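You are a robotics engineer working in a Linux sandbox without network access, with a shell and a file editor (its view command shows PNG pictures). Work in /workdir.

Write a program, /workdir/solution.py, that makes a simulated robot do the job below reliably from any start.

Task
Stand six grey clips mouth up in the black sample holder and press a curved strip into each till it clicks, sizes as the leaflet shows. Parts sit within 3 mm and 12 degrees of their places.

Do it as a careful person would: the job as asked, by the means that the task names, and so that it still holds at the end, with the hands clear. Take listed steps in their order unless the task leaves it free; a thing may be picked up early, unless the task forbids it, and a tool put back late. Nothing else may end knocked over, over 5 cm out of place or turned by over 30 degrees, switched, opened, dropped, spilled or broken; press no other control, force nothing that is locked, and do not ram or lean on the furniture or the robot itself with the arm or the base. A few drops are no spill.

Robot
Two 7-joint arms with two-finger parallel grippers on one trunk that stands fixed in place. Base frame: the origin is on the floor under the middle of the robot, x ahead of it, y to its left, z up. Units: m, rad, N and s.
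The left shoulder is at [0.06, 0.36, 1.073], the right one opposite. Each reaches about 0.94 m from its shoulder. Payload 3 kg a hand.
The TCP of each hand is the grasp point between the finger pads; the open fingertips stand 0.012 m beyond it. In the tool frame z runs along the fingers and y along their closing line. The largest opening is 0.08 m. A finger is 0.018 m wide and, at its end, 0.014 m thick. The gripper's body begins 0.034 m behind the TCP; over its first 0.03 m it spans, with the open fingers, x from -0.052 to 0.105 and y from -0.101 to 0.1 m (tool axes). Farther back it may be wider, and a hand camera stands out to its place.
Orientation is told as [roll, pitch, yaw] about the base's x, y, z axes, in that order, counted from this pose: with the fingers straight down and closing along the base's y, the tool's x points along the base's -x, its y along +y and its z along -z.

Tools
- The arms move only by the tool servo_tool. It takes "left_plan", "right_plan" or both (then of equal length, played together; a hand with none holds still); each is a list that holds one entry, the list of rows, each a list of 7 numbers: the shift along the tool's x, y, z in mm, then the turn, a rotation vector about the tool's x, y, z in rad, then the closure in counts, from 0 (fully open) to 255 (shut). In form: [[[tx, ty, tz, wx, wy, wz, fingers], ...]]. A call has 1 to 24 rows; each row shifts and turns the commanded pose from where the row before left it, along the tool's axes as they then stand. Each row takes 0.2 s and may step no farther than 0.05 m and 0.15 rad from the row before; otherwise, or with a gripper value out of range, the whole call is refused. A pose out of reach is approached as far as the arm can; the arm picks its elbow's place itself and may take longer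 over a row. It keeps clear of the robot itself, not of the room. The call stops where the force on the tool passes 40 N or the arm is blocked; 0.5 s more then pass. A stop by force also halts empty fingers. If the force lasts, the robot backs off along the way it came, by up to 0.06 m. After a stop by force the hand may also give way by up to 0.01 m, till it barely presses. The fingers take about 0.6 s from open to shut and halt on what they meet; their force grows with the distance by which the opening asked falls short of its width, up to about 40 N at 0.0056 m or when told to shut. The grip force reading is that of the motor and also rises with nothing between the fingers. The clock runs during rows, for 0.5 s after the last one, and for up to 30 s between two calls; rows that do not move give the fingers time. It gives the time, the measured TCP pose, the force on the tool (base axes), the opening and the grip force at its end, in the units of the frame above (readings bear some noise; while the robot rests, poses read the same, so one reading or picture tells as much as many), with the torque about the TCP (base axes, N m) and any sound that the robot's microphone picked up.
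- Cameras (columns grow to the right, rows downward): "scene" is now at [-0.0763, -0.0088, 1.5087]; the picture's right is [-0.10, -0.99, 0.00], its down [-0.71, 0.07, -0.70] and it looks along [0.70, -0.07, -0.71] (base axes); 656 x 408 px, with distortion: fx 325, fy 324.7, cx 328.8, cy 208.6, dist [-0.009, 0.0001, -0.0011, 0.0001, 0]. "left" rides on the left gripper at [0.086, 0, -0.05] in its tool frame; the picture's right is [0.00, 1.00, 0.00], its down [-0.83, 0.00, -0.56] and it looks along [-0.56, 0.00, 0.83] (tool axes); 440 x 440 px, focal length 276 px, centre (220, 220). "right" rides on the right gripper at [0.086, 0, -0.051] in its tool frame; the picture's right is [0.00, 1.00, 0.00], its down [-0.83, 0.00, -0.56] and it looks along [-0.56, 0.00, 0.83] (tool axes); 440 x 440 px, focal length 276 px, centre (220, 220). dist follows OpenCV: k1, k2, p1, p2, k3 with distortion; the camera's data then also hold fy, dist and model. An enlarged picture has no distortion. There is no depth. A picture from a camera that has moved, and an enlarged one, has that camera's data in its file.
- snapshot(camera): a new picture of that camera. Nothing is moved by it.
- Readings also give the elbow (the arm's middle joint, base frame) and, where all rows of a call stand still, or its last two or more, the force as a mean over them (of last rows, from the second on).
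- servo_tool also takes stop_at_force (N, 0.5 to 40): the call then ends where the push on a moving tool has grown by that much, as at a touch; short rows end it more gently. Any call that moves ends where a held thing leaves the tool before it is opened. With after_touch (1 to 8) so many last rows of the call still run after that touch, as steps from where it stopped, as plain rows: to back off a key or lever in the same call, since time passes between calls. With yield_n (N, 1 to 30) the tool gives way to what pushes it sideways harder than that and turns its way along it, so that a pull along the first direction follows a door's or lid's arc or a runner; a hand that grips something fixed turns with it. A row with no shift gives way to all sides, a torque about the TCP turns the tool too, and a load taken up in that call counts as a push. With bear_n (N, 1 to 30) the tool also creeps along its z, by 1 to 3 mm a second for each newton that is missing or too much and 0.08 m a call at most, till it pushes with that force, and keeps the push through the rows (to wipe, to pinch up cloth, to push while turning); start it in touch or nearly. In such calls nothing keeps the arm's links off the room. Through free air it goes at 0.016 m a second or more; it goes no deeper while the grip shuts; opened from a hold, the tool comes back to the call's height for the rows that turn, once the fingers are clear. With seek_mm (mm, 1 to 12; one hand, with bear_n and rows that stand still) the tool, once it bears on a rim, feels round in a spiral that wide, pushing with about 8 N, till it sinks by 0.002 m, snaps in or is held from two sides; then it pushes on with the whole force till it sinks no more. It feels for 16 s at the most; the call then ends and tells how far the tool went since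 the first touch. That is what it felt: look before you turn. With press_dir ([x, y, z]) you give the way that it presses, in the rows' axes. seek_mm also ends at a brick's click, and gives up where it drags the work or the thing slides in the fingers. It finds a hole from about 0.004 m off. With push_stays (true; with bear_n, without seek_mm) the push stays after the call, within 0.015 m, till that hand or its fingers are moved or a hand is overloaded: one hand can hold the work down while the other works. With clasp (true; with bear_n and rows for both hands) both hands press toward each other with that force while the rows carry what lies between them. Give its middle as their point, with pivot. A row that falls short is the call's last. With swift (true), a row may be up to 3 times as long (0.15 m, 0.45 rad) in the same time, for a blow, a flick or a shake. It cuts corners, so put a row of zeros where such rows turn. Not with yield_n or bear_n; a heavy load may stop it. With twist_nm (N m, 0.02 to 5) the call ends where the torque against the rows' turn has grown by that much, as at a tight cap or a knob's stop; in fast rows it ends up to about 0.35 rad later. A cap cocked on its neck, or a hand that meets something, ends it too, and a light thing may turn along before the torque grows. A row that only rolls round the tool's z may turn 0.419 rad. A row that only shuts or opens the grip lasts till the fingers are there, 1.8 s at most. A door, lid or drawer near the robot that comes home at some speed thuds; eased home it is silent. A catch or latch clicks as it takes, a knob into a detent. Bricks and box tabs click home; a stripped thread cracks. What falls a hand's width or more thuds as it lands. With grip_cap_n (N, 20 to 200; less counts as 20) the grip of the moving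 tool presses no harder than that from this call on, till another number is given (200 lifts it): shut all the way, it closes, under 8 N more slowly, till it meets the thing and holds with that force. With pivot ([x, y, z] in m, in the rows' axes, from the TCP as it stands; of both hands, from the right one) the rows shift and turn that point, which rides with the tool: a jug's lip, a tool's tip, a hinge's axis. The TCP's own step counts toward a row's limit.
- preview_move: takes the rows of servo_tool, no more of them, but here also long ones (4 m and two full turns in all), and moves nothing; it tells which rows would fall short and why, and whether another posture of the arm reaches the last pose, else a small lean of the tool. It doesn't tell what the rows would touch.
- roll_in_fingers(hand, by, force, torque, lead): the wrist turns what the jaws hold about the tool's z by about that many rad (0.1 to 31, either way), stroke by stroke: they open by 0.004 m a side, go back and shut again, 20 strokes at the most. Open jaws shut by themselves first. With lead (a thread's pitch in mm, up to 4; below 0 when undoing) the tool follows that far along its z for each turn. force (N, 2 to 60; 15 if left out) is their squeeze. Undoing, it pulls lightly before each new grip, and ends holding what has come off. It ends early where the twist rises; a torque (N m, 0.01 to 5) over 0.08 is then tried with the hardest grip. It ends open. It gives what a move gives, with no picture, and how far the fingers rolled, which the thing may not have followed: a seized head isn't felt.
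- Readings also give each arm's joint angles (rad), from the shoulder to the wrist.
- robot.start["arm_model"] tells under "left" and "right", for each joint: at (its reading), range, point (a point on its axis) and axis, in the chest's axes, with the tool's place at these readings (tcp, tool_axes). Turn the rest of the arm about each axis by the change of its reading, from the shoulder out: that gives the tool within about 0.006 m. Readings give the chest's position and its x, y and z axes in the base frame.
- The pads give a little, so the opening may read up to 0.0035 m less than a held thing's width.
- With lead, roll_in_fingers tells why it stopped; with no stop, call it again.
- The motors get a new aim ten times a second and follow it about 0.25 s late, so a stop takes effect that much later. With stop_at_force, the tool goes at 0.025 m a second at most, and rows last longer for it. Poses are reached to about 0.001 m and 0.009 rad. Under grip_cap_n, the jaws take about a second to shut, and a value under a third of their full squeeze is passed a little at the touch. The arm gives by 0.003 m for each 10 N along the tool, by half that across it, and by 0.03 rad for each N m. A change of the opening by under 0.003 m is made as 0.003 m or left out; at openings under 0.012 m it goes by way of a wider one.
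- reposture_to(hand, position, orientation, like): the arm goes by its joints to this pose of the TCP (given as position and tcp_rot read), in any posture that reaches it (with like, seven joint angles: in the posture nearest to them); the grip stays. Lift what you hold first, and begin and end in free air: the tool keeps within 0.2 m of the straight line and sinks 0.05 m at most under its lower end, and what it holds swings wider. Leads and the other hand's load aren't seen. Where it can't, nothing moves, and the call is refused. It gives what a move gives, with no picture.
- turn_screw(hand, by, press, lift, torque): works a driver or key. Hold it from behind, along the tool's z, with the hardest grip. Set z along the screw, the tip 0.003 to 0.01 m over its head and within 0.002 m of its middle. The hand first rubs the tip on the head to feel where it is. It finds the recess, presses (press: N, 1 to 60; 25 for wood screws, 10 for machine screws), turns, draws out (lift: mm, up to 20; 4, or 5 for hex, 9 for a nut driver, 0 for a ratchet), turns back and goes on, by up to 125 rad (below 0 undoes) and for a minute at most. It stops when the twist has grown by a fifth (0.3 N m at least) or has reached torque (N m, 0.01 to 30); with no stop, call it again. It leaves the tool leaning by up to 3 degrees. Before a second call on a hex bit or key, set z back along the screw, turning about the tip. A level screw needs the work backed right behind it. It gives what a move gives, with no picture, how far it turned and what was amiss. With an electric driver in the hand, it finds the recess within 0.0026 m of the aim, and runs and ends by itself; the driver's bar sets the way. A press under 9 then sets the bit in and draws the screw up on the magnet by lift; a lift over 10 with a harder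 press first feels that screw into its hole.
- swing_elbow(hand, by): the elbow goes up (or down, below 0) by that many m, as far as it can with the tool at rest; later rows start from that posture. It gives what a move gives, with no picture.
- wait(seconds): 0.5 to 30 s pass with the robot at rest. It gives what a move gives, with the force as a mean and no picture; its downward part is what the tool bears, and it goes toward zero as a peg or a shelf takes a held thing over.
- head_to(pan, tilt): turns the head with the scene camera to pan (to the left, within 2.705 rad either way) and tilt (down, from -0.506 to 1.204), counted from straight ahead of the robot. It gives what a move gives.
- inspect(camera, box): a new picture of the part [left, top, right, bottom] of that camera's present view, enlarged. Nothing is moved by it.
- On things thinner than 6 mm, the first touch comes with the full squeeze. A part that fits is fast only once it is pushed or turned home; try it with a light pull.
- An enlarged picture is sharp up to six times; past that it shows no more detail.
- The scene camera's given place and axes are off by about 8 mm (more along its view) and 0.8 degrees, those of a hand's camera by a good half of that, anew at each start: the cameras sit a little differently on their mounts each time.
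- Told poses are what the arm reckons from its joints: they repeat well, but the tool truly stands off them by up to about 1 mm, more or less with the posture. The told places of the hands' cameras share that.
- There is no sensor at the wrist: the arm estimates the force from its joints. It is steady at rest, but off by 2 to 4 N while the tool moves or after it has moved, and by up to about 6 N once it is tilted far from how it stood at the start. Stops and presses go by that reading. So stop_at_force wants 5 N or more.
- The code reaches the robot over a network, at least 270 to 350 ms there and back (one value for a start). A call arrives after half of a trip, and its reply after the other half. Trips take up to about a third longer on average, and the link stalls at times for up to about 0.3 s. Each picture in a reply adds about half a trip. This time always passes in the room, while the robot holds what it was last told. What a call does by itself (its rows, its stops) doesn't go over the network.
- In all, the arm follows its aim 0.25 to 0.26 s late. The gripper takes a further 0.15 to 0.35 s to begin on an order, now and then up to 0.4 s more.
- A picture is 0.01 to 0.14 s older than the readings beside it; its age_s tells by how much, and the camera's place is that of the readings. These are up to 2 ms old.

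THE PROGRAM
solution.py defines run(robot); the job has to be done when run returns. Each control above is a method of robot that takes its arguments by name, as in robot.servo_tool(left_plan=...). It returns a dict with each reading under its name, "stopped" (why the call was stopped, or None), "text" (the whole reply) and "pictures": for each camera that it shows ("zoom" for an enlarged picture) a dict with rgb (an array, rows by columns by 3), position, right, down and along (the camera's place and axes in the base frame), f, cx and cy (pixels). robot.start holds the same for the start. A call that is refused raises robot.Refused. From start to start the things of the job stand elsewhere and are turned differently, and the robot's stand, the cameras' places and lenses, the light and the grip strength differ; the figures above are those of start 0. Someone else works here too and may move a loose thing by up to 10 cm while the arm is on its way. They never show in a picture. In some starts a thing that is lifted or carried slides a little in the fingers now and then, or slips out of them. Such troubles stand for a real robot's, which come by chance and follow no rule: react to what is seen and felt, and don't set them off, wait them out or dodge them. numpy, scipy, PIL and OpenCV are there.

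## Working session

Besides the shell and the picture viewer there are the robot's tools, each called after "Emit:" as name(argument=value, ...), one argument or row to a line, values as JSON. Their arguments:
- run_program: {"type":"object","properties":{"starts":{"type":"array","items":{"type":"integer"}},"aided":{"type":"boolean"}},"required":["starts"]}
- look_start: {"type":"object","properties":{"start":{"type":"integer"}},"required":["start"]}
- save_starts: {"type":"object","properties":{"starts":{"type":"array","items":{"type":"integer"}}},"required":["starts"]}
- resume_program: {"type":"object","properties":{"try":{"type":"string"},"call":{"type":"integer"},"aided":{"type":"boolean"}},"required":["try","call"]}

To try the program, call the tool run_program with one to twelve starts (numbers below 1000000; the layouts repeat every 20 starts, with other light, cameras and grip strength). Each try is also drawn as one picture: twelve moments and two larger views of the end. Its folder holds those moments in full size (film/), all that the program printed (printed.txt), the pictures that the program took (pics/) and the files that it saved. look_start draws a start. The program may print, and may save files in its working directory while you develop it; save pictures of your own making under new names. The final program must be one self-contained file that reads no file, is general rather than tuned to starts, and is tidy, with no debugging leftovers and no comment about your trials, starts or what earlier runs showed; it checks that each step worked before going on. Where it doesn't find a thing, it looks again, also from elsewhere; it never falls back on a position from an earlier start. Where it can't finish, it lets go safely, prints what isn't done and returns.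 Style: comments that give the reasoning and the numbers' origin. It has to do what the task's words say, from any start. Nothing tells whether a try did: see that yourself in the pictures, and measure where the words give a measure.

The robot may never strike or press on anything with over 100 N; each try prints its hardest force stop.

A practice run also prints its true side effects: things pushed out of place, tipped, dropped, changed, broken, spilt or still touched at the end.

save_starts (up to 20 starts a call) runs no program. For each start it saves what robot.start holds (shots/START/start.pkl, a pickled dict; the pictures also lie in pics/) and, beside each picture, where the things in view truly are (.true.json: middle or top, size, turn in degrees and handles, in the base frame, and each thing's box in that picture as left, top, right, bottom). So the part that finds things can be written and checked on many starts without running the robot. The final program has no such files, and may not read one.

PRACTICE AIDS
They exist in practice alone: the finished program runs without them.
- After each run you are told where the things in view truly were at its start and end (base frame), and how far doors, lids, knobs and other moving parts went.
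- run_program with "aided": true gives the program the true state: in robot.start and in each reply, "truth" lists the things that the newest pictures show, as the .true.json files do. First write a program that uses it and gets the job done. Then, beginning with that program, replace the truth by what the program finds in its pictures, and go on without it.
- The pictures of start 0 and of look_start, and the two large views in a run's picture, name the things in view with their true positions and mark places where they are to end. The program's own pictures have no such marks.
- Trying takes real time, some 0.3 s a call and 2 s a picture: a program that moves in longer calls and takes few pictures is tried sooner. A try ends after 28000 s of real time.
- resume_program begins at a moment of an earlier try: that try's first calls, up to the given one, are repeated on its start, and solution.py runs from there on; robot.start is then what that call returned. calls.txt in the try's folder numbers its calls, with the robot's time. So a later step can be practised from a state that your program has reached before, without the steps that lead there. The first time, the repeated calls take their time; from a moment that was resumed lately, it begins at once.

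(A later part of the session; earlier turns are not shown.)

```bash
cd /workdir; cat src/d_*.py src/e_*.py
```

```text
# ---------------------------------------------------------------------------
# The arm
# ---------------------------------------------------------------------------

FINGERS_DOWN = np.diag([-1.0, 1.0, -1.0])
FULL_OPENING = 80.0
FINGERTIP = 12.0   # how far the fingers reach beyond the TCP
MIDDLE_YAW = 60.0  # the wrist turns about half a turn to either side of this

# The hand in tool axes, from the robot's data and from side views; 1.5 mm more covers its tilt error.
HAND_BODY = grown(np.vstack([
    boxes((-22, 22, -102, 102, -50, -34), (-32, 32, -104, 104, -110, -50),  # gripper
          (-54, -22, -18, 18, -85, -45), (22, 100, -15, 15, -100, -65),     # connector and camera stalk
          (-55, 55, -55, 55, -135, -110), (-90, 90, -90, 90, -300, -135)),  # wrist
    placed(pose([93, 0, -60.5], turn(y=-34)), boxes((-13, 13, -21, 21, -13, 13)))]), 1.5)
# The forearm ends 207 mm behind the TCP and off to one side. The arm picks that side, so it may be anywhere in a disc.
FOREARM = boxes(*[(-x, x, -y, y, -260, -155) for x, y in ((250, 100), (180, 180), (100, 250))])


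def finger_solid(opening):
    """Each finger as its chamfered tip, its pad and the two steps of its shank, as the hand camera shows them."""
    pieces = [(6, 0, 14.5, 9, 12), (9, 0, 14.5, -5, 9), (10, 8, 20.5, -12, -5), (11, 8, 26, -34, -12)]
    return boxes(*[(-half, half, side * (opening / 2 + inner), side * (opening / 2 + outer), top, bottom)
                   for half, inner, outer, top, bottom in pieces for side in (-1, 1)])


def hand_solid(opening):
    return np.vstack([finger_solid(opening), HAND_BODY])


def pad_shape(opening):
    """The lines where the black pads meet the white fingers, and the fingertips' outline."""
    lines = np.array([((9, 9.55, -4), (9, 9.55, 9)), ((-7, 8.35, -5), (7, 8.35, -5)), ((9, 14.4, 0), (9, 14.4, 9)),
                      ((9, 1.5, 10.3), (9, 13, 10.3)), ((-8.3, 1, -5), (-8.3, 7.5, -5))]) + [0, opening / 2, 0]
    return Shape(*along_lines([*lines, *lines * [1, -1, 1]], 0.5))


def tool_frame(stance):
    """The tool at a stance (x, y, z, yaw, pitch, roll). At yaw 0 its camera is nearest the robot; pitch lifts it."""
    yaw, pitch, roll = stance[3:]
    return pose(stance[:3], turn(z=yaw) @ turn(x=roll, y=pitch) @ FINGERS_DOWN)


def stance_of(frame, near_yaw=MIDDLE_YAW):
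    rotation = frame[:3, :3] @ FINGERS_DOWN
    yaw = heading([rotation[0, 0] + rotation[1, 1], rotation[1, 0] - rotation[0, 1]])
    roll, pitch, _ = Rotation.from_matrix(turn(z=-yaw) @ rotation).as_rotvec(degrees=True)
    return np.r_[frame[:3, 3], near_yaw + wrapped(yaw - near_yaw), pitch, roll]


def subdivided(stances, step, swing):
    """The way through these stances in steps of at most step mm and swing degrees."""
    way = [stances[0]]
    for start, end in itertools.pairwise(stances):
        count = max(np.linalg.norm((end - start)[:3]) / step, np.linalg.norm((end - start)[3:]) / swing, 1)
        way.extend(np.linspace(start, end, int(np.ceil(count)) + 1)[1:])
    return way


class Arm:
    """Moves one hand in base coordinates and takes its camera's pictures."""

    def __init__(self, robot, side):
        self.robot, self.side = robot, side
        self._read(robot.start)
        self.aim = stance_of(self.tool)  # rows add to the commanded pose, so it is kept beside the measured one
        self.closure = 0.0
        picture = Picture(robot.start['pictures'][side])
        self.camera, self.focal = inverse(self.tool) @ picture.told, picture.focal
        self.mount = np.zeros(6)  # how the camera truly sits, from its told place

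    def _read(self, reply):
        self.reply = reply
        self.tool = pose(1000 * np.array(reply[self.side + '_position']),
                         Rotation.from_euler('xyz', reply[self.side + '_tcp_rot']).as_matrix() @ FINGERS_DOWN)
        self.opening = 1000 * reply[self.side + '_width']
        self.force = np.array(reply[self.side + '_ft_force'])
        self.heard_snap = 'snap' in str(reply.get('heard'))

    def _plan(self, way):
        steps = [difference(*pair) for pair in itertools.pairwise(map(tool_frame, way))]
        return {self.side + '_plan': [[[*step[:3].tolist(), *np.radians(step[3:]).tolist(), self.closure]
                                       for step in steps]]}

    @property
    def stance(self):
        return stance_of(self.tool, self.aim[3])

    @property
    def fingers(self):
        return placed(self.tool, finger_solid(self.opening))

    def reaches(self, stances):
        way = subdivided([self.aim, *stances], 1000, 120)
        return 'every row is in reach' in self.robot.preview_move(**self._plan(way))['text']

    def follow(self, stances, step=35.0, **options):
        """Go straight through the stances. Gives the reason if the arm was stopped.

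        A row may go 50 mm and turn 8.6 degrees, and a call has 24 of them. A stop moves the commanded pose.
        """
        way = subdivided([self.aim, *stances], step, 7.5)
        for first in range(0, len(way) - 1, 24):
            leg = way[first:first + 25]
            self._read(self.robot.servo_tool(**self._plan(leg), **options))
            self.aim = leg[-1]
            if self.reply['stopped']:
                self.aim = stance_of(self.tool, leg[len(leg) // 2][3])
                if "on the row's line" in self.reply['stopped']:
                    line = unit(leg[-1][:3] - leg[0][:3])
                    self.aim = np.r_[leg[0][:3] + line * (line @ (self.aim - leg[0])[:3]), leg[-1][3:]]
                return self.reply['stopped']
        return None

    def arrives(self, *stances, step=35.0):
        """Go through free air. Tells whether the tool got there; falling short resets the commanded pose."""
        for way in (stances, stances[-1:]):
            if stopped := self.follow(way, step):
                raise Setback(f'the {self.side} arm was stopped: {stopped}')
            if abs(self.stance - self.aim).max() < 2.5:  # poses are reached to 1 mm and half a degree
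                return True
            self.aim = self.stance
        return False

    def go(self, *stances, step=35.0):
        if not self.arrives(*stances, step=step):
            raise Setback(f'the {self.side} arm does not get to its place')

    def swing_elbow(self, rise):
        self._read(self.robot.swing_elbow(hand=self.side, by=rise / 1000))
        self.aim = self.stance

    def shift(self, offset, step=35.0, **options):
        return self.follow([self.aim + np.r_[offset, 0, 0, 0]], step, **options)

    def seek(self, force, width):
        """Bear down and feel round in a spiral till the load sinks; then push on with this force."""
        self.follow([self.aim] * 2, bear_n=force, seek_mm=width, press_dir=(-self.tool[2, :3]).tolist())
        self.aim = self.stance

    def set_opening(self, opening, squeeze=40):
        self.closure = float(255 * (1 - opening / FULL_OPENING))
        self.follow([self.aim], grip_cap_n=squeeze)

    def enlarge(self, box, blockers=NOTHING):
        shot = self.robot.inspect(camera=self.side, box=[int(side) for side in box])['pictures']['zoom']
        return Picture(shot, self.mount, np.vstack([self.fingers, blockers]))

    def close_up(self, point, radius, blockers=NOTHING):
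        """An enlarged picture of what lies within radius of the point; 74 pixels is the sharp limit of six times."""
        camera = nudged(self.tool @ self.camera, self.mount)
        local = apply(inverse(camera), point)
        half = np.clip(round(self.focal * radius / local[2]), 37, 220)
        middle = np.clip(np.round(220 + self.focal * local[:2] / local[2]), half, 440 - half)
        return self.enlarge([*(middle - half), *(middle + half)], near_sight_line(blockers, point, camera, radius))

    def aimed_at(self, point, distance, yaw, pitch):
        """The stance that has the point in the middle of the picture."""
        camera = tool_frame([0, 0, 0, yaw, pitch, 0]) @ self.camera
        return np.r_[point - apply(camera, [0, 0, distance]), yaw, pitch, 0]

    def calibrate_camera(self):
        """The told camera place is millimetres off. The hand's own fingertips show where it truly sits.

        Other openings put them before another background.
        """
        for opening in (50, 36, 64):
            self.set_opening(opening)
            picture = self.close_up(apply(self.tool, [0, 0, 3]), opening / 2 + 34)
            picture.blockers = NOTHING
            guesses = [raised(self.tool, height) for height in np.arange(-18, 19, 1.5)]
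            quality, seen = locate(pad_shape(self.opening), guesses, [picture], 18, [3, 3, 3, 0.3, 0.01, 0.3], 4)
            if quality > 0.75:
                self.mount = difference(picture.told, self.tool @ inverse(seen) @ picture.frame)
                return
        raise Setback('the hand camera does not see the fingertips')


# ---------------------------------------------------------------------------
# The bench: where the mat, the holder and the racks are
# ---------------------------------------------------------------------------

USUAL_TABLE_HEIGHT = 750.0        # only to aim the first look; the holder's size then gives the true height
MAT_BORDER = 45.0                 # from the blue mat to the table's edge
STRIP_SEAT = 1.0                  # height of a strip's end in its clip after the click
LEVEL = [3, 3, 3, 0.02, 0.02, 2]  # the spread of a thing that stands flat on the table


class Part:
    """A clip or a strip and where it is."""

    def __init__(self, shape, frame, slot=None):
        self.shape, self.frame = shape, frame
        self.slot = slot    # the frame in the rack that a strip comes from
        self.socket = None  # where it has been fitted

    @property
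    def middle(self):
        return apply(self.frame, self.shape.middle)

    @property
    def solid(self):
        return placed(self.frame, self.shape.hull)

    @property
    def bottom(self):
        return corners(self.solid)[..., 2].min()

    @property
    def rest(self):
        """The nearest of its shape's rests."""
        return max(self.shape.rests, key=lambda rest: self.frame[2, :3] @ rest[1])


def solid_of(parts):
    return np.vstack([NOTHING, *[part.solid for part in parts]])


class Bench:
    """The fixed things, and the loose parts that are known. limits are the table's corners in the holder's frame."""

    def __init__(self, holder, clip_rack, strip_rack, limits):
        self.holder, self.strip_rack, self.limits = holder, strip_rack, limits
        self.parts = []
        self.height, self.yaw = holder[2, 3] - HOLDER_HEIGHT, heading(holder[:3, 0])
        self.fixtures = np.vstack([placed(holder, HOLDER.hull), placed(clip_rack, CLIP_RACK.hull),
                                   placed(strip_rack, STRIP_RACK.hull)])
        (front, right), (back, left), top = *limits, -HOLDER_HEIGHT
        # The leaflet leans back by 30 degrees. The table on the left bears flat things. The one on the right is
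        # 80 mm higher, with an ink pad at its edge and a lamp and bins farther off, which count as a wall.
        # The top lies 1 mm low to let the pads work close to it.
        leaflet = placed(pose([back - 3, 0, top], turn(y=30)), boxes((0, 100, -900, 900, 0, 400)))
        self.side_table = placed(holder, boxes((front - 600, front + 80, right - 600, right - 10, top - 60, top + 95)))
        self.room = np.vstack([self.side_table, placed(holder, np.vstack([leaflet, boxes(
            (front, back + 300, right, left, top - 60, top - 1),
            (front - 250, back, left + 5, left + 40, top - 60, top - 1),
            (front - 250, back, left + 40, left + 600, top - 60, top + 12),
            (front - 250, back, right - 400, right - 100, top - 60, top + 300))]))])

    def things(self, without=()):
        return np.vstack([self.fixtures, solid_of(part for part in self.parts if part not in without)])

    def eaves(self):
        """The room under the fitted strips. What rises from there would pull them out of the holder."""
        return np.vstack([NOTHING, *[placed(self.goal(part.shape, part.socket), part.shape.eaves)
                                     for part in self.fitted_strips()]])

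    def obstacles(self, without=()):
        return np.vstack([self.room, self.things(without), self.eaves()])

    def forearm_gap(self, tool):
        return clearance(placed(tool, FOREARM), self.side_table)

    def spot(self, x, y):
        """The point on the table at these coordinates of the holder."""
        return apply(self.holder, [x, y, -HOLDER_HEIGHT])

    def covers(self, points, margin):
        local = apply(inverse(self.holder), points)[..., :2]
        return ((local > self.limits[0] + margin) & (local < self.limits[1] - margin)).all(-1)

    def socket(self, index):
        return self.holder @ pose([0, ROW[index], 0])

    def goal(self, shape, index):
        """Where the leaflet wants a part: the clip's slots face the labels and the strip bends away from them."""
        return self.socket(index) @ (pose(rotation=turn(z=-90)) if shape is CLIP else pose(STRIP_SEAT * UP))

    def fitted(self, index, clip):
        """The clip, or else the strip, that has been fitted at this socket."""
        return next((part for part in self.parts if part.socket == index and (part.shape is CLIP) == clip), None)

    def fitted_strips(self):
        return [part for part in self.parts if part.shape is not CLIP and part.socket is not None]

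    def loose(self, shape):
        return [part for part in self.parts if part.shape is shape and part.socket is None]


def blue(picture):
    """The mat's hue is about 97 of 180; the margins allow for the cameras' colour casts."""
    hsv = cv2.cvtColor(picture.rgb.astype(np.uint8), cv2.COLOR_RGB2HSV)
    return opened(cv2.inRange(hsv, (85, 70, 50), (110, 255, 255)), 3)


def mat_pixels(picture):
    return next(iter(blobs(blue(picture))), np.zeros((0, 2), int))


def mat_middle(picture):
    """The middle of the blue mat (470 by 275 mm, perhaps half hidden), or None."""
    points = picture.on_plane(mat_pixels(picture), USUAL_TABLE_HEIGHT)
    if len(points) > 300:
        low, high = np.percentile(points, (1, 99), axis=0)
        if 200 < np.linalg.norm(high - low) < 700:
            return (low + high) / 2
    return None


def bars(picture, mask, height):
    """Frames on the mask's patches that are about as large as the holder (232 by 45 mm), x pointing away."""
    for pixels in blobs(mask)[:6]:
        points = picture.on_plane(pixels, height)
        _, axes = np.linalg.eigh(np.cov(points[:, :2].T) if len(points) > 200 else np.eye(2))
        low, high = np.percentile(points[:, :2] @ axes, (1, 99), axis=0)
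        if 170 < (high - low)[1] < 280 and (high - low)[0] < 75:
            away = axes[:, 0] * np.sign(axes[0, 0])
            yield pose([*axes @ (low + high) / 2, height], turn(z=heading(away)))


def locate_bar(shape, frame, picture, rises=(0,)):
    """Fit the holder or a rack, moving it along the line of sight to try other heights."""
    guesses = [slid(frame, frame[:3, 3], picture.eye, rise) @ pose(rotation=turn(z=yaw))
               for rise in rises for yaw in range(-3, 4)]
    spread = [3, 3, 3 if len(rises) > 1 else 0.01, *LEVEL[3:]]
    return locate(shape, guesses, [picture], 15, spread, tries=3, shrink=1)


def find_rack(shape, picture, holder, nearest, farthest):
    """A rack lies along the holder, between these values of its x. On the blue mat its white is the reddest band."""
    band = np.mgrid[-10:11:2, -100:101:4, 0:1].transpose(1, 2, 3, 0)[:, :, 0]
    frames = [holder @ pose([x, 0, RACK_HEIGHT - HOLDER_HEIGHT]) for x in np.linspace(nearest, farthest, 40)]
    reddest = max(frames, key=lambda frame: picture.sample(picture.project(apply(frame, band)))[..., 0].mean())
    quality, frame = locate_bar(shape, reddest, picture)
    if quality < GLIMPSED:
        raise Setback('a white rack is not found')
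    return frame


def refine_holder(arm, overview, holder):
    """Fit the holder from close by, and tilt the camera about the fingertips till the far view agrees."""
    far_tool, pictures = arm.tool, []
    for y, yaw in ((65, 0), (-65, 30)):
        point = apply(holder, [0, y, 0])
        arm.go(arm.aimed_at(point, 190, heading(holder[:3, 0]) + yaw, 15))
        pictures.append(arm.close_up(point, 75))
    close = holder
    for _ in range(3):
        quality, close = locate(HOLDER, [close], pictures, 12, LEVEL)
        holder = fit(HOLDER, holder, [overview], LEVEL)
        axis = np.cross(*[unit(frame[:3, 3] - far_tool[:3, 3]) for frame in (holder, close)])
        tilt = far_tool @ pose(rotation=turn(*np.degrees(axis) @ far_tool[:3, :3])) @ inverse(far_tool)
        arm.mount, holder = difference(overview.told, tilt @ overview.frame), tilt @ holder
        for picture in (overview, *pictures):
            picture.frame = nudged(picture.told, arm.mount)
    if quality < SEEN:
        raise Setback('the holder is not recognised from close by')
    return pose(close[:3, 3], turn(z=heading(close[:3, 0])))


def read_bench(arm):
    """Make out the bench from a hand that looks down on the whole mat."""
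    picture = arm.enlarge((0, 0, 440, 440))
    mat = mat_pixels(picture)
    if len(mat) < 5000:
        raise Setback('the mat is not in view')
    on_mat = cv2.fillConvexPoly(np.zeros(picture.rgb.shape[:2], np.uint8), cv2.convexHull(mat), 1) > 0
    green = picture.rgb[..., 1]
    black = green < 0.5 * np.median(green[mat[:, 1], mat[:, 0]])  # the holder reads a third of the mat
    found = [locate_bar(HOLDER, frame, picture, range(-48, 49, 8))
             for frame in bars(picture, on_mat & black, USUAL_TABLE_HEIGHT)]
    if not found:
        raise Setback('the black holder is not found')
    holder = refine_holder(arm, picture, max(found, key=lambda result: result[0])[1])
    table = holder[2, 3] - HOLDER_HEIGHT
    local = apply(inverse(holder), picture.on_plane(np.argwhere(on_mat & blue(picture))[:, ::-1], table))[:, :2]
    limits = np.percentile(local, (0.3, 99.7), axis=0) + [[-MAT_BORDER], [MAT_BORDER]]
    limits[1, 0] = np.percentile(local[abs(local[:, 1]) < 100, 0], 99.7)  # the leaflet stands on the mat
    # A rack stands between the holder and the mat's edge: the empty one in front, that of the strips behind.
    clip_rack = find_rack(CLIP_RACK, picture, holder, -45, limits[0, 0] + MAT_BORDER + 12)
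    strip_rack = find_rack(STRIP_RACK, picture, holder, 45, limits[1, 0] - 20)
    return Bench(holder, clip_rack, strip_rack, limits)


def find_bench(robot, arm):
    """Find the mat with the head, then the rest with the hand; look from elsewhere if that fails."""
    trouble = 'the blue mat is not found'
    for attempt, pan in enumerate((None, 0.0, -0.6, 0.6, -0.3)):
        if pan is not None:
            robot.head_to(pan=pan, tilt=0.8)
        middle = mat_middle(Picture(robot.snapshot(camera='scene')['pictures']['scene']))
        if middle is None:
            continue
        try:
            # From 430 mm the whole mat is in view; aiming 40 mm behind its middle keeps the fingers out of it.
            arm.go(arm.aimed_at(middle + [40, 0, 0], 430 + 15 * attempt, 0, 10 + 3 * attempt))
            arm.calibrate_camera()
            return read_bench(arm)
        except Setback as setback:
            trouble = str(setback)
            arm.go(np.r_[arm.aim[:2], max(arm.aim[2], middle[2] + 280), 0, 0, 0])
    raise Setback(trouble)
```

```bash
cd /workdir; cat src/f_*.py src/g_*.py
```

```text
# ---------------------------------------------------------------------------
# Moving about the bench, picking and placing
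# ---------------------------------------------------------------------------

PLAY = 8.0        # how much wider than a part the fingers open: twice what its place may be off, on each side
HOVER = 35.0      # height over a grip from which the part is looked at once more, clear of the fingertips
TRAVEL_GAP = 8.0  # room kept on long moves, in which the arm lags and cuts corners
LEAST_GAP = 0.8   # room round the fingers at a part; the arm lands within half a millimetre
TOUCH = 6.0       # N; the force estimate wanders by up to 4 N
SHUT = 0.15       # an opening up to this means empty fingers; a strip held by its faces reads more
SEEK_PUSH = 10.0  # N that take a part down its socket, a little over the 8 N with which the seek feels round

# How the hand holds a part: the pinch, and the tool's frame in the part's frame.
Grip = collections.namedtuple('Grip', 'pinch tool')


def at_height(stance, height):
    return np.r_[stance[:2], height, stance[3:]]


def upright(stance):
    return np.r_[stance[:4], 0, 0]


def room_for(frame, grip, obstacles, slack=0):
    """The least gap (up to 2.5 mm) round the hand that grips a part at this frame, landing slack mm to any side."""
    hand = placed(frame @ grip.tool, np.vstack([finger_solid(grip.pinch.width), hand_solid(grip.pinch.width + PLAY)]))
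    shifts = slack * np.array([(1, 0, 0), (-1, 0, 0), (0, 1, 0), (0, -1, 0)])[:4 if slack else 1]
    return clearance(np.vstack([placed(pose(shift), hand) for shift in shifts]), obstacles, 2.5)


class Worker:
    """The working arm, with what it holds and the bench that it must keep clear of."""

    def __init__(self, arm, bench):
        self.arm, self.bench = arm, bench
        self.part = self.grip = None

    @property
    def held_frame(self):
        return self.arm.tool @ inverse(self.grip.tool)

    def note_held(self, frame):
        """Take this as the held part's true frame."""
        self.part.frame, self.grip = frame, Grip(self.grip.pinch, inverse(frame) @ self.arm.tool)

    def gap(self, stances):
        """The least room along a way, for the forearm, the hand and its load."""
        load = placed(inverse(self.grip.tool), self.part.shape.hull) if self.part else NOTHING
        solid, obstacles = np.vstack([hand_solid(self.arm.opening), load]), self.bench.obstacles([self.part])
        return min(min(clearance(placed(tool, solid), obstacles), self.bench.forearm_gap(tool))
                   for tool in map(tool_frame, subdivided(stances, 12, 5)))

    def route(self, goal):
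        """The legs of a way: straight if that is free; else up, across and down, maybe turning amid the bench.

        The way is as low as can be, since a part that falls from high up bounces off the table. An upright hand
        needs the least height, so it may cross upright and lean only at the ends.
        """
        start = self.arm.aim
        if self.gap([start, goal]) >= TRAVEL_GAP:
            return [[goal]]
        hub = self.bench.spot(*self.bench.limits.mean(0) - [50, 0])[:2]
        for rise, detour in sorted(itertools.product(range(0, 220, 10), (0, 60)), key=sum):
            first, last = (at_height(stance, max(start[2], goal[2]) + rise) for stance in (start, goal))
            for ends, down in (([first, last], [goal]), ([upright(first), upright(last)], [upright(goal), goal])):
                across = [ends[0], *[np.r_[hub, end[2:]] for end in ends if detour], ends[1]]
                if self.gap(across) >= TRAVEL_GAP and min(self.gap([first, ends[0]]), self.gap([ends[1], *down])) > 0.5:
                    return [[first, *across], down]  # a repeated stance is a pause, which keeps the corner sharp
        return None

    def get_to(self, goal):
        """Go to the goal if there is a way. Tells whether there is.

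        Leaning the hand in the arm's own plane can run the wrist into its stop, which the preview doesn't foresee.
        With the hand upright the elbow can be swung aside, and then the wrist rolls round the stop.
        """
        arm = self.arm
        for _ in range(3):
            legs = self.route(goal)
            if legs is None or not arm.reaches(sum(legs, [])):
                return False
            if all(arm.arrives(*leg) for leg in legs):
                self.check_load()
                return True
            self.straighten(elbow_rise=-150)
        return False

    def straighten(self, elbow_rise):
        """Lift the hand till there is room to set it upright, do so, and swing the elbow."""
        overs = [at_height(self.arm.aim, self.arm.aim[2] + rise) for rise in range(0, 120, 10)]
        over = next((over for over in overs if self.gap([over, upright(over)]) >= TRAVEL_GAP), overs[-1])
        self.arm.arrives(over, over, upright(over))
        self.arm.swing_elbow(elbow_rise)

    def travel(self, goal):
        if not self.get_to(goal):
            raise Setback('there is no free way for the hand')

    def view(self, point, yaw):
        """Go where the camera sees the point from this side, as close as there is room. Tells whether it got there."""
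        stances = [self.arm.aimed_at(point, distance, self.bench.yaw + yaw, pitch)
                   for distance, pitch in ((160, -8), (190, 0), (230, 12))]
        return any(self.gap([stance]) >= TRAVEL_GAP and self.get_to(stance) for stance in stances)

    def holds(self, pinch):
        """The pads give, so a grip reads about 0.8 mm under the part's width, and up to 3.5 mm on a point."""
        return max(pinch.width - 3.5, SHUT) < self.arm.opening < pinch.width + 1.2

    def check_load(self):
        if self.part and not self.holds(self.grip.pinch):
            raise Setback(f'the {self.part.shape.name} has slipped')

    def lower(self, depth, step=2.0):
        """Go down till something is touched. Gives how far the hand went."""
        start = self.arm.tool[2, 3]
        self.arm.shift(-depth * UP, step, stop_at_force=TOUCH)
        return start - self.arm.tool[2, 3]

    def align(self, tool, point, tolerance):
        """Bring a point (in tool axes) to where it lies at this tool frame.

        The arm lands on a grid of 1 mm, so the tolerance has to be over half of that.
        """
        for _ in range(3):
            error = apply(tool, point) - apply(self.arm.tool, point)
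            if (abs(error) < tolerance).all():
                return
            self.arm.shift(np.round(error))

    def sight(self, part):
        """Where the part is seen now. One picture tells no depth, so it keeps its height."""
        picture = self.arm.close_up(part.middle, part.shape.radius + 6, self.bench.things([part]))
        spread = np.r_[np.full(3, 2.0), 0.1 + 3 * abs(part.frame[2, :3])]  # it may have slid or turned, not tilted
        guesses = [turned(part.frame, part.shape.middle, yaw * part.frame[2, :3]) for yaw in range(-8, 9, 4)]
        quality, frame = locate(part.shape, guesses, [picture], 5, spread, tries=3)
        if quality < GLIMPSED:
            raise Setback(f'the {part.shape.name} is no longer where it was')
        middle = apply(frame, part.shape.middle)
        return slid(frame, middle, picture.eye, part.middle[2] - middle[2])

    def pick(self, part, grip):
        """Look at the part once more from just above it, grip it and lift it.

        That look may be 2 mm off itself. So in a narrow place the fingers follow it only as far as they have room.
        """
        arm, planned, obstacles = self.arm, part.middle, self.bench.obstacles([part])
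        self.travel(stance_of(raised(part.frame @ grip.tool, HOVER)))
        arm.set_opening(grip.pinch.width + PLAY)
        part.frame = self.sight(part)
        aims = [pose(share * (planned - part.middle)) @ part.frame for share in np.linspace(0, 1, 5)]
        tool = max(aims, key=lambda aim: min(room_for(aim, grip, obstacles), LEAST_GAP)) @ grip.tool
        stance = stance_of(tool, arm.aim[3])
        above = max(corners(part.solid)[..., 2].max() - stance[2], 0) + FINGERTIP + 4
        arm.go(at_height(stance, stance[2] + above), step=12)
        self.align(raised(tool, above), np.zeros(3), 0.7)
        # A touch on the table ends up to 3 mm short, as the arm backs off; one on a lying clip, 5 mm or more.
        if self.lower(depth := arm.tool[2, 3] - stance[2], step=4) < depth - 4:
            raise Setback(f'the fingers have met something beside the {part.shape.name}')
        arm.set_opening(0, grip.pinch.squeeze)
        # Closing centres and squares the part; the hand's other errors stay in the grip.
        errors = difference(part.frame @ grip.tool, arm.tool) * [1, 0, 1, 0, 1, 0]
        self.part, self.grip = part, Grip(grip.pinch, nudged(grip.tool, errors))
        if arm.shift(12 * UP, step=4, stop_at_force=15):  # a part weighs a gram, so this much means it is caught
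            self.release()
            raise Setback(f'the {part.shape.name} does not come up')
        self.check_load()

    def nudge(self, start, end):
        """Push gently with the shut fingertips from one stance to the other."""
        self.arm.set_opening(0)
        self.travel(at_height(start, start[2] + HOVER))
        if self.lower(HOVER, step=4) > HOVER - 2:
            self.arm.follow([end], step=2, stop_at_force=TOUCH + 2)
        self.arm.shift(HOVER * UP, step=10)

    def release(self, lift=30.0):
        """Take the load off the hand, open it and lift it."""
        self.arm.follow([at_height(self.arm.aim, self.arm.tool[2, 3])])
        self.arm.set_opening(self.grip.pinch.width + PLAY)
        self.part = self.grip = None
        self.arm.shift(lift * UP, step=10)

    def put(self, place):
        """Set the held part down by touch. A strip that stands on the rim of its slot is felt into it."""
        part, tool = self.part, place @ self.grip.tool
        self.travel(stance_of(raised(tool, 12)))
        self.lower(20)
        if place is part.slot and self.arm.tool[2, 3] > tool[2, 3] + 3:
            self.arm.seek(SEEK_PUSH, 4)
        self.check_load()
        part.frame = place
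        self.release()
        self.straighten(elbow_rise=400)  # the posture from which most can be reached


# ---------------------------------------------------------------------------
# Finding the parts
# ---------------------------------------------------------------------------

RACK_LEAN = 3.0  # degrees that a strip leans in its slot, the way it bends


def grey_patches(bench, pictures):
    """Points where the pictures show the parts' bluish grey, the largest patches first.

    In log(green / red) the parts lie about 0.05 above the holder and racks, the mat 0.45 above, its border
    0.45 below. Thin seams between those colours are too narrow to count. The holder's flanks mirror the mat
    in the parts' tint, but are darker than its top.
    """
    holder, top = placed(bench.holder, HOLDER.solid), placed(bench.holder, boxes((-23, 17, -114, 114, -0.1, 0)))
    logs = [np.log(cv2.GaussianBlur(picture.rgb, (0, 0), 1.5) + 4) for picture in pictures]
    colours = [np.dstack([log[..., 0], log[..., 1] - log[..., 0]]) for log in logs]
    black = np.median(np.vstack([colour[picture.covered_by(top)] for colour, picture in zip(colours, pictures)]), 0)
    patches = []
    for picture, colour in zip(pictures, colours):
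        light, tint = (colour - black).transpose(2, 0, 1)
        points = picture.on_plane(np.indices(tint.shape)[::-1].transpose(1, 2, 0), bench.height + 5)
        pixel_size = np.linalg.norm(points[len(points) // 2, -1] - points[len(points) // 2, 0]) / tint.shape[1]
        least = np.where(picture.covered_by(grown(bench.fixtures, 1.5)), 0.022, -0.2)
        flank = picture.covered_by(grown(holder, 1.5)) & ~picture.covered_by(top) & (light < 0.1)
        known = np.vstack([grown(solid_of(bench.parts), 2.5), grown(picture.blockers, 2)])
        mask = (tint > least) & (tint < 0.3) & bench.covers(points, 8) & ~flank & ~picture.covered_by(known)
        for blob in blobs(opened(mask, 2 * int(1.3 / pixel_size) + 1)):
            if (area := len(blob) * pixel_size ** 2) > 14:  # a quarter of a clip's smallest side
                patches.append((area, points[blob[:, 1], blob[:, 0]].mean(0)))
    return [point for _, point in sorted(patches, key=lambda patch: -patch[0])]


def settled(bench, part):
    """Take the fit's noise (up to 4 degrees and 3 mm) out of a part's pose: it rests on the table or the holder."""
    up = part.frame[:3, :3] @ part.rest[1]
    if up[2] > np.cos(np.radians(4)):
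        part.frame = turned(part.frame, part.shape.middle, np.degrees(np.cross(up, UP)) @ part.frame[:3, :3])
    for height in (bench.height, bench.height + HOLDER_HEIGHT):
        if -3.5 < part.bottom - height < 2.5:
            part.frame = raised(part.frame, height - part.bottom)
    return part


def plausible(bench, match):
    """Whether enough of a part is seen, in a place where it can be.

    In two close pictures even a short strip gathers twice the evidence asked here. A part neither sinks into the
    table nor floats over the sockets, and a clip that stands in a socket still has over half of its edges outside.
    """
    return (match.evidence > 45 and match.support > FOUND
            and -3 < Part(match.shape, match.frame).bottom - bench.height < 25
            and inside(apply(match.frame, match.shape.points), bench.things()).mean() < 0.6)


def match_parts(bench, shapes, pictures, spot, leaning):
    """Try the shapes at the spot in steps of 15 degrees, on their rests or leaning in any way; then flip the best."""
    heights, angles = np.linspace(-1, 1, 180), np.arange(180) * np.pi * (3 - np.sqrt(5))  # an even net on a ball
    net = np.c_[np.sqrt(1 - heights ** 2)[:, None] * np.c_[np.cos(angles), np.sin(angles)], heights]
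    matches = []
    for shape in shapes:
        poses = [resting(shape, up, np.zeros(3)) for up in (net if leaning else [up for _, up in shape.rests])]
        guesses = [pose(spot, turn(z=yaw)) @ each for yaw in range(0, 360, 15) for each in poses]
        found = recognise(shape, guesses, pictures, 11 + 0.4 * shape.radius, slack=8, tries=16 if leaning else 8)
        best = max(found, key=lambda match: match.evidence).frame
        guesses = [best @ pose(shape.middle, flip) @ pose(-shape.middle) for flip in shape.flips]
        matches += found + recognise(shape, guesses, pictures, 0.4 * shape.radius, slack=8, tries=len(guesses))
    return [match for match in matches if plausible(bench, match)]


def examine(worker, point, shapes):
    """Look at a point from more and more sides till one part in one pose clearly fits best. Gives it, or None.

    A clip's sides differ by a few ribs only, which are worth an evidence of about 30.
    """
    bench, pictures, part = worker.bench, [], None
    on_fixture = inside(point[None], grown(bench.fixtures, 6))[0]
    spot = np.r_[point[:2], bench.height + HOLDER_HEIGHT * on_fixture]
    reach = max(shape.radius for shape in shapes)
    for yaw in (0, 70, -50, 130, 35):
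        if not worker.view(spot + 5 * UP, yaw):
            continue
        pictures.append(worker.arm.close_up(spot + 5 * UP, 1.3 * reach + 12, bench.things()))
        pictures[-1].known = grown(solid_of(bench.parts), 1.5)  # or a neighbour with more edges would be found again
        if len(pictures) < 2:
            continue
        matches = match_parts(bench, shapes, pictures, spot, leaning=False)
        if not any(match.support > SURE for match in matches):
            matches += match_parts(bench, shapes, pictures, spot, leaning=True)
        if not matches:
            if len(pictures) > 2:
                return None
            continue
        best = max(matches, key=lambda match: match.evidence)
        part = settled(bench, Part(best.shape, best.frame))
        spot = np.r_[part.middle[:2], part.bottom]
        rivals = [match for match in matches
                  if match.shape is not best.shape or angle_between(match.frame, best.frame) > 30]
        if best.support > SURE and all(match.evidence < best.evidence - 30 for match in rivals):
            break
    return part


def read_row(worker, row, feet, slack, yaws=(0, -35)):
    """The best match of a strip at each of these frames along the rack or the holder, seen from two sides."""
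    bench, views = worker.bench, []
    blockers = bench.things([part for part in bench.parts if part.shape is not CLIP])
    for yaw in yaws:
        worker.travel(worker.arm.aimed_at(apply(row, [15, 0, 25]), 260, bench.yaw + yaw, 0))
        views.append([worker.arm.close_up(apply(foot, [14, 0, 24]), 38, blockers) for foot in feet])
    return [max((match for shape in STRIPS for match in recognise(shape, [foot], pictures, 5, slack)),
                key=lambda match: match.evidence) for foot, pictures in zip(feet, zip(*views))]


def read_rack(worker):
    """Tell the size of the strip in each slot of the rack that isn't known."""
    bench = worker.bench
    slots = [bench.strip_rack @ pose([0, y, 0], turn(y=RACK_LEAN)) for y in ROW]
    slots = [slot for slot in slots if all(np.linalg.norm((part.frame - slot)[:3, 3]) > 8 for part in bench.parts)]
    for slot, best in zip(slots, read_row(worker, bench.strip_rack, slots, slack=2)):
        if best.support > FOUND:
            bench.parts.append(Part(best.shape, slot, slot))


def missing(bench, shapes):
    """Those of the shapes of which not all parts are known."""
    counts = collections.Counter(part.shape for part in bench.parts)
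    return [shape for shape in shapes if counts[shape] < (6 if shape is CLIP else 2)]


def survey(worker):
    """Find the parts that are not yet known, looking from up to three places.

    The table is taken in eight enlarged tiles. The largest grey patches are examined first, so once three of them
    have held nothing, another place is a better hope than the smaller ones.
    """
    bench, arm = worker.bench, worker.arm
    (front, right), (back, left) = bench.limits
    if missing(bench, STRIPS):
        read_rack(worker)
    for side, yaw in ((0, 0), (50, -25), (-50, 25)):
        if not missing(bench, SHAPES):
            return
        middle = bench.spot((front + back) / 2 + 40, (left + right) / 2 + side)
        if not worker.get_to(arm.aimed_at(middle, 410, bench.yaw + yaw, 15)):
            continue
        tiles = [arm.close_up(bench.spot(x, y), 95)
                 for x in (front + 70, back - 70) for y in np.linspace(right + 75, left - 75, 4)]
        points, count = grey_patches(bench, tiles), len(bench.parts)
        for kind in ([CLIP], STRIPS):
            duds = []
            for point in points:
                if not missing(bench, kind) or len(duds) == 3:
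                    break
                just_found = inside(point[None], grown(solid_of(bench.parts[count:]), 9))[0]
                if just_found or any(np.linalg.norm(point - dud) < 9 for dud in duds):
                    continue
                part = examine(worker, point, missing(bench, kind))
                if part and all(np.linalg.norm(part.middle - other.middle) > 4 for other in bench.parts):
                    bench.parts.append(part)
                else:
                    duds.append(point)
```

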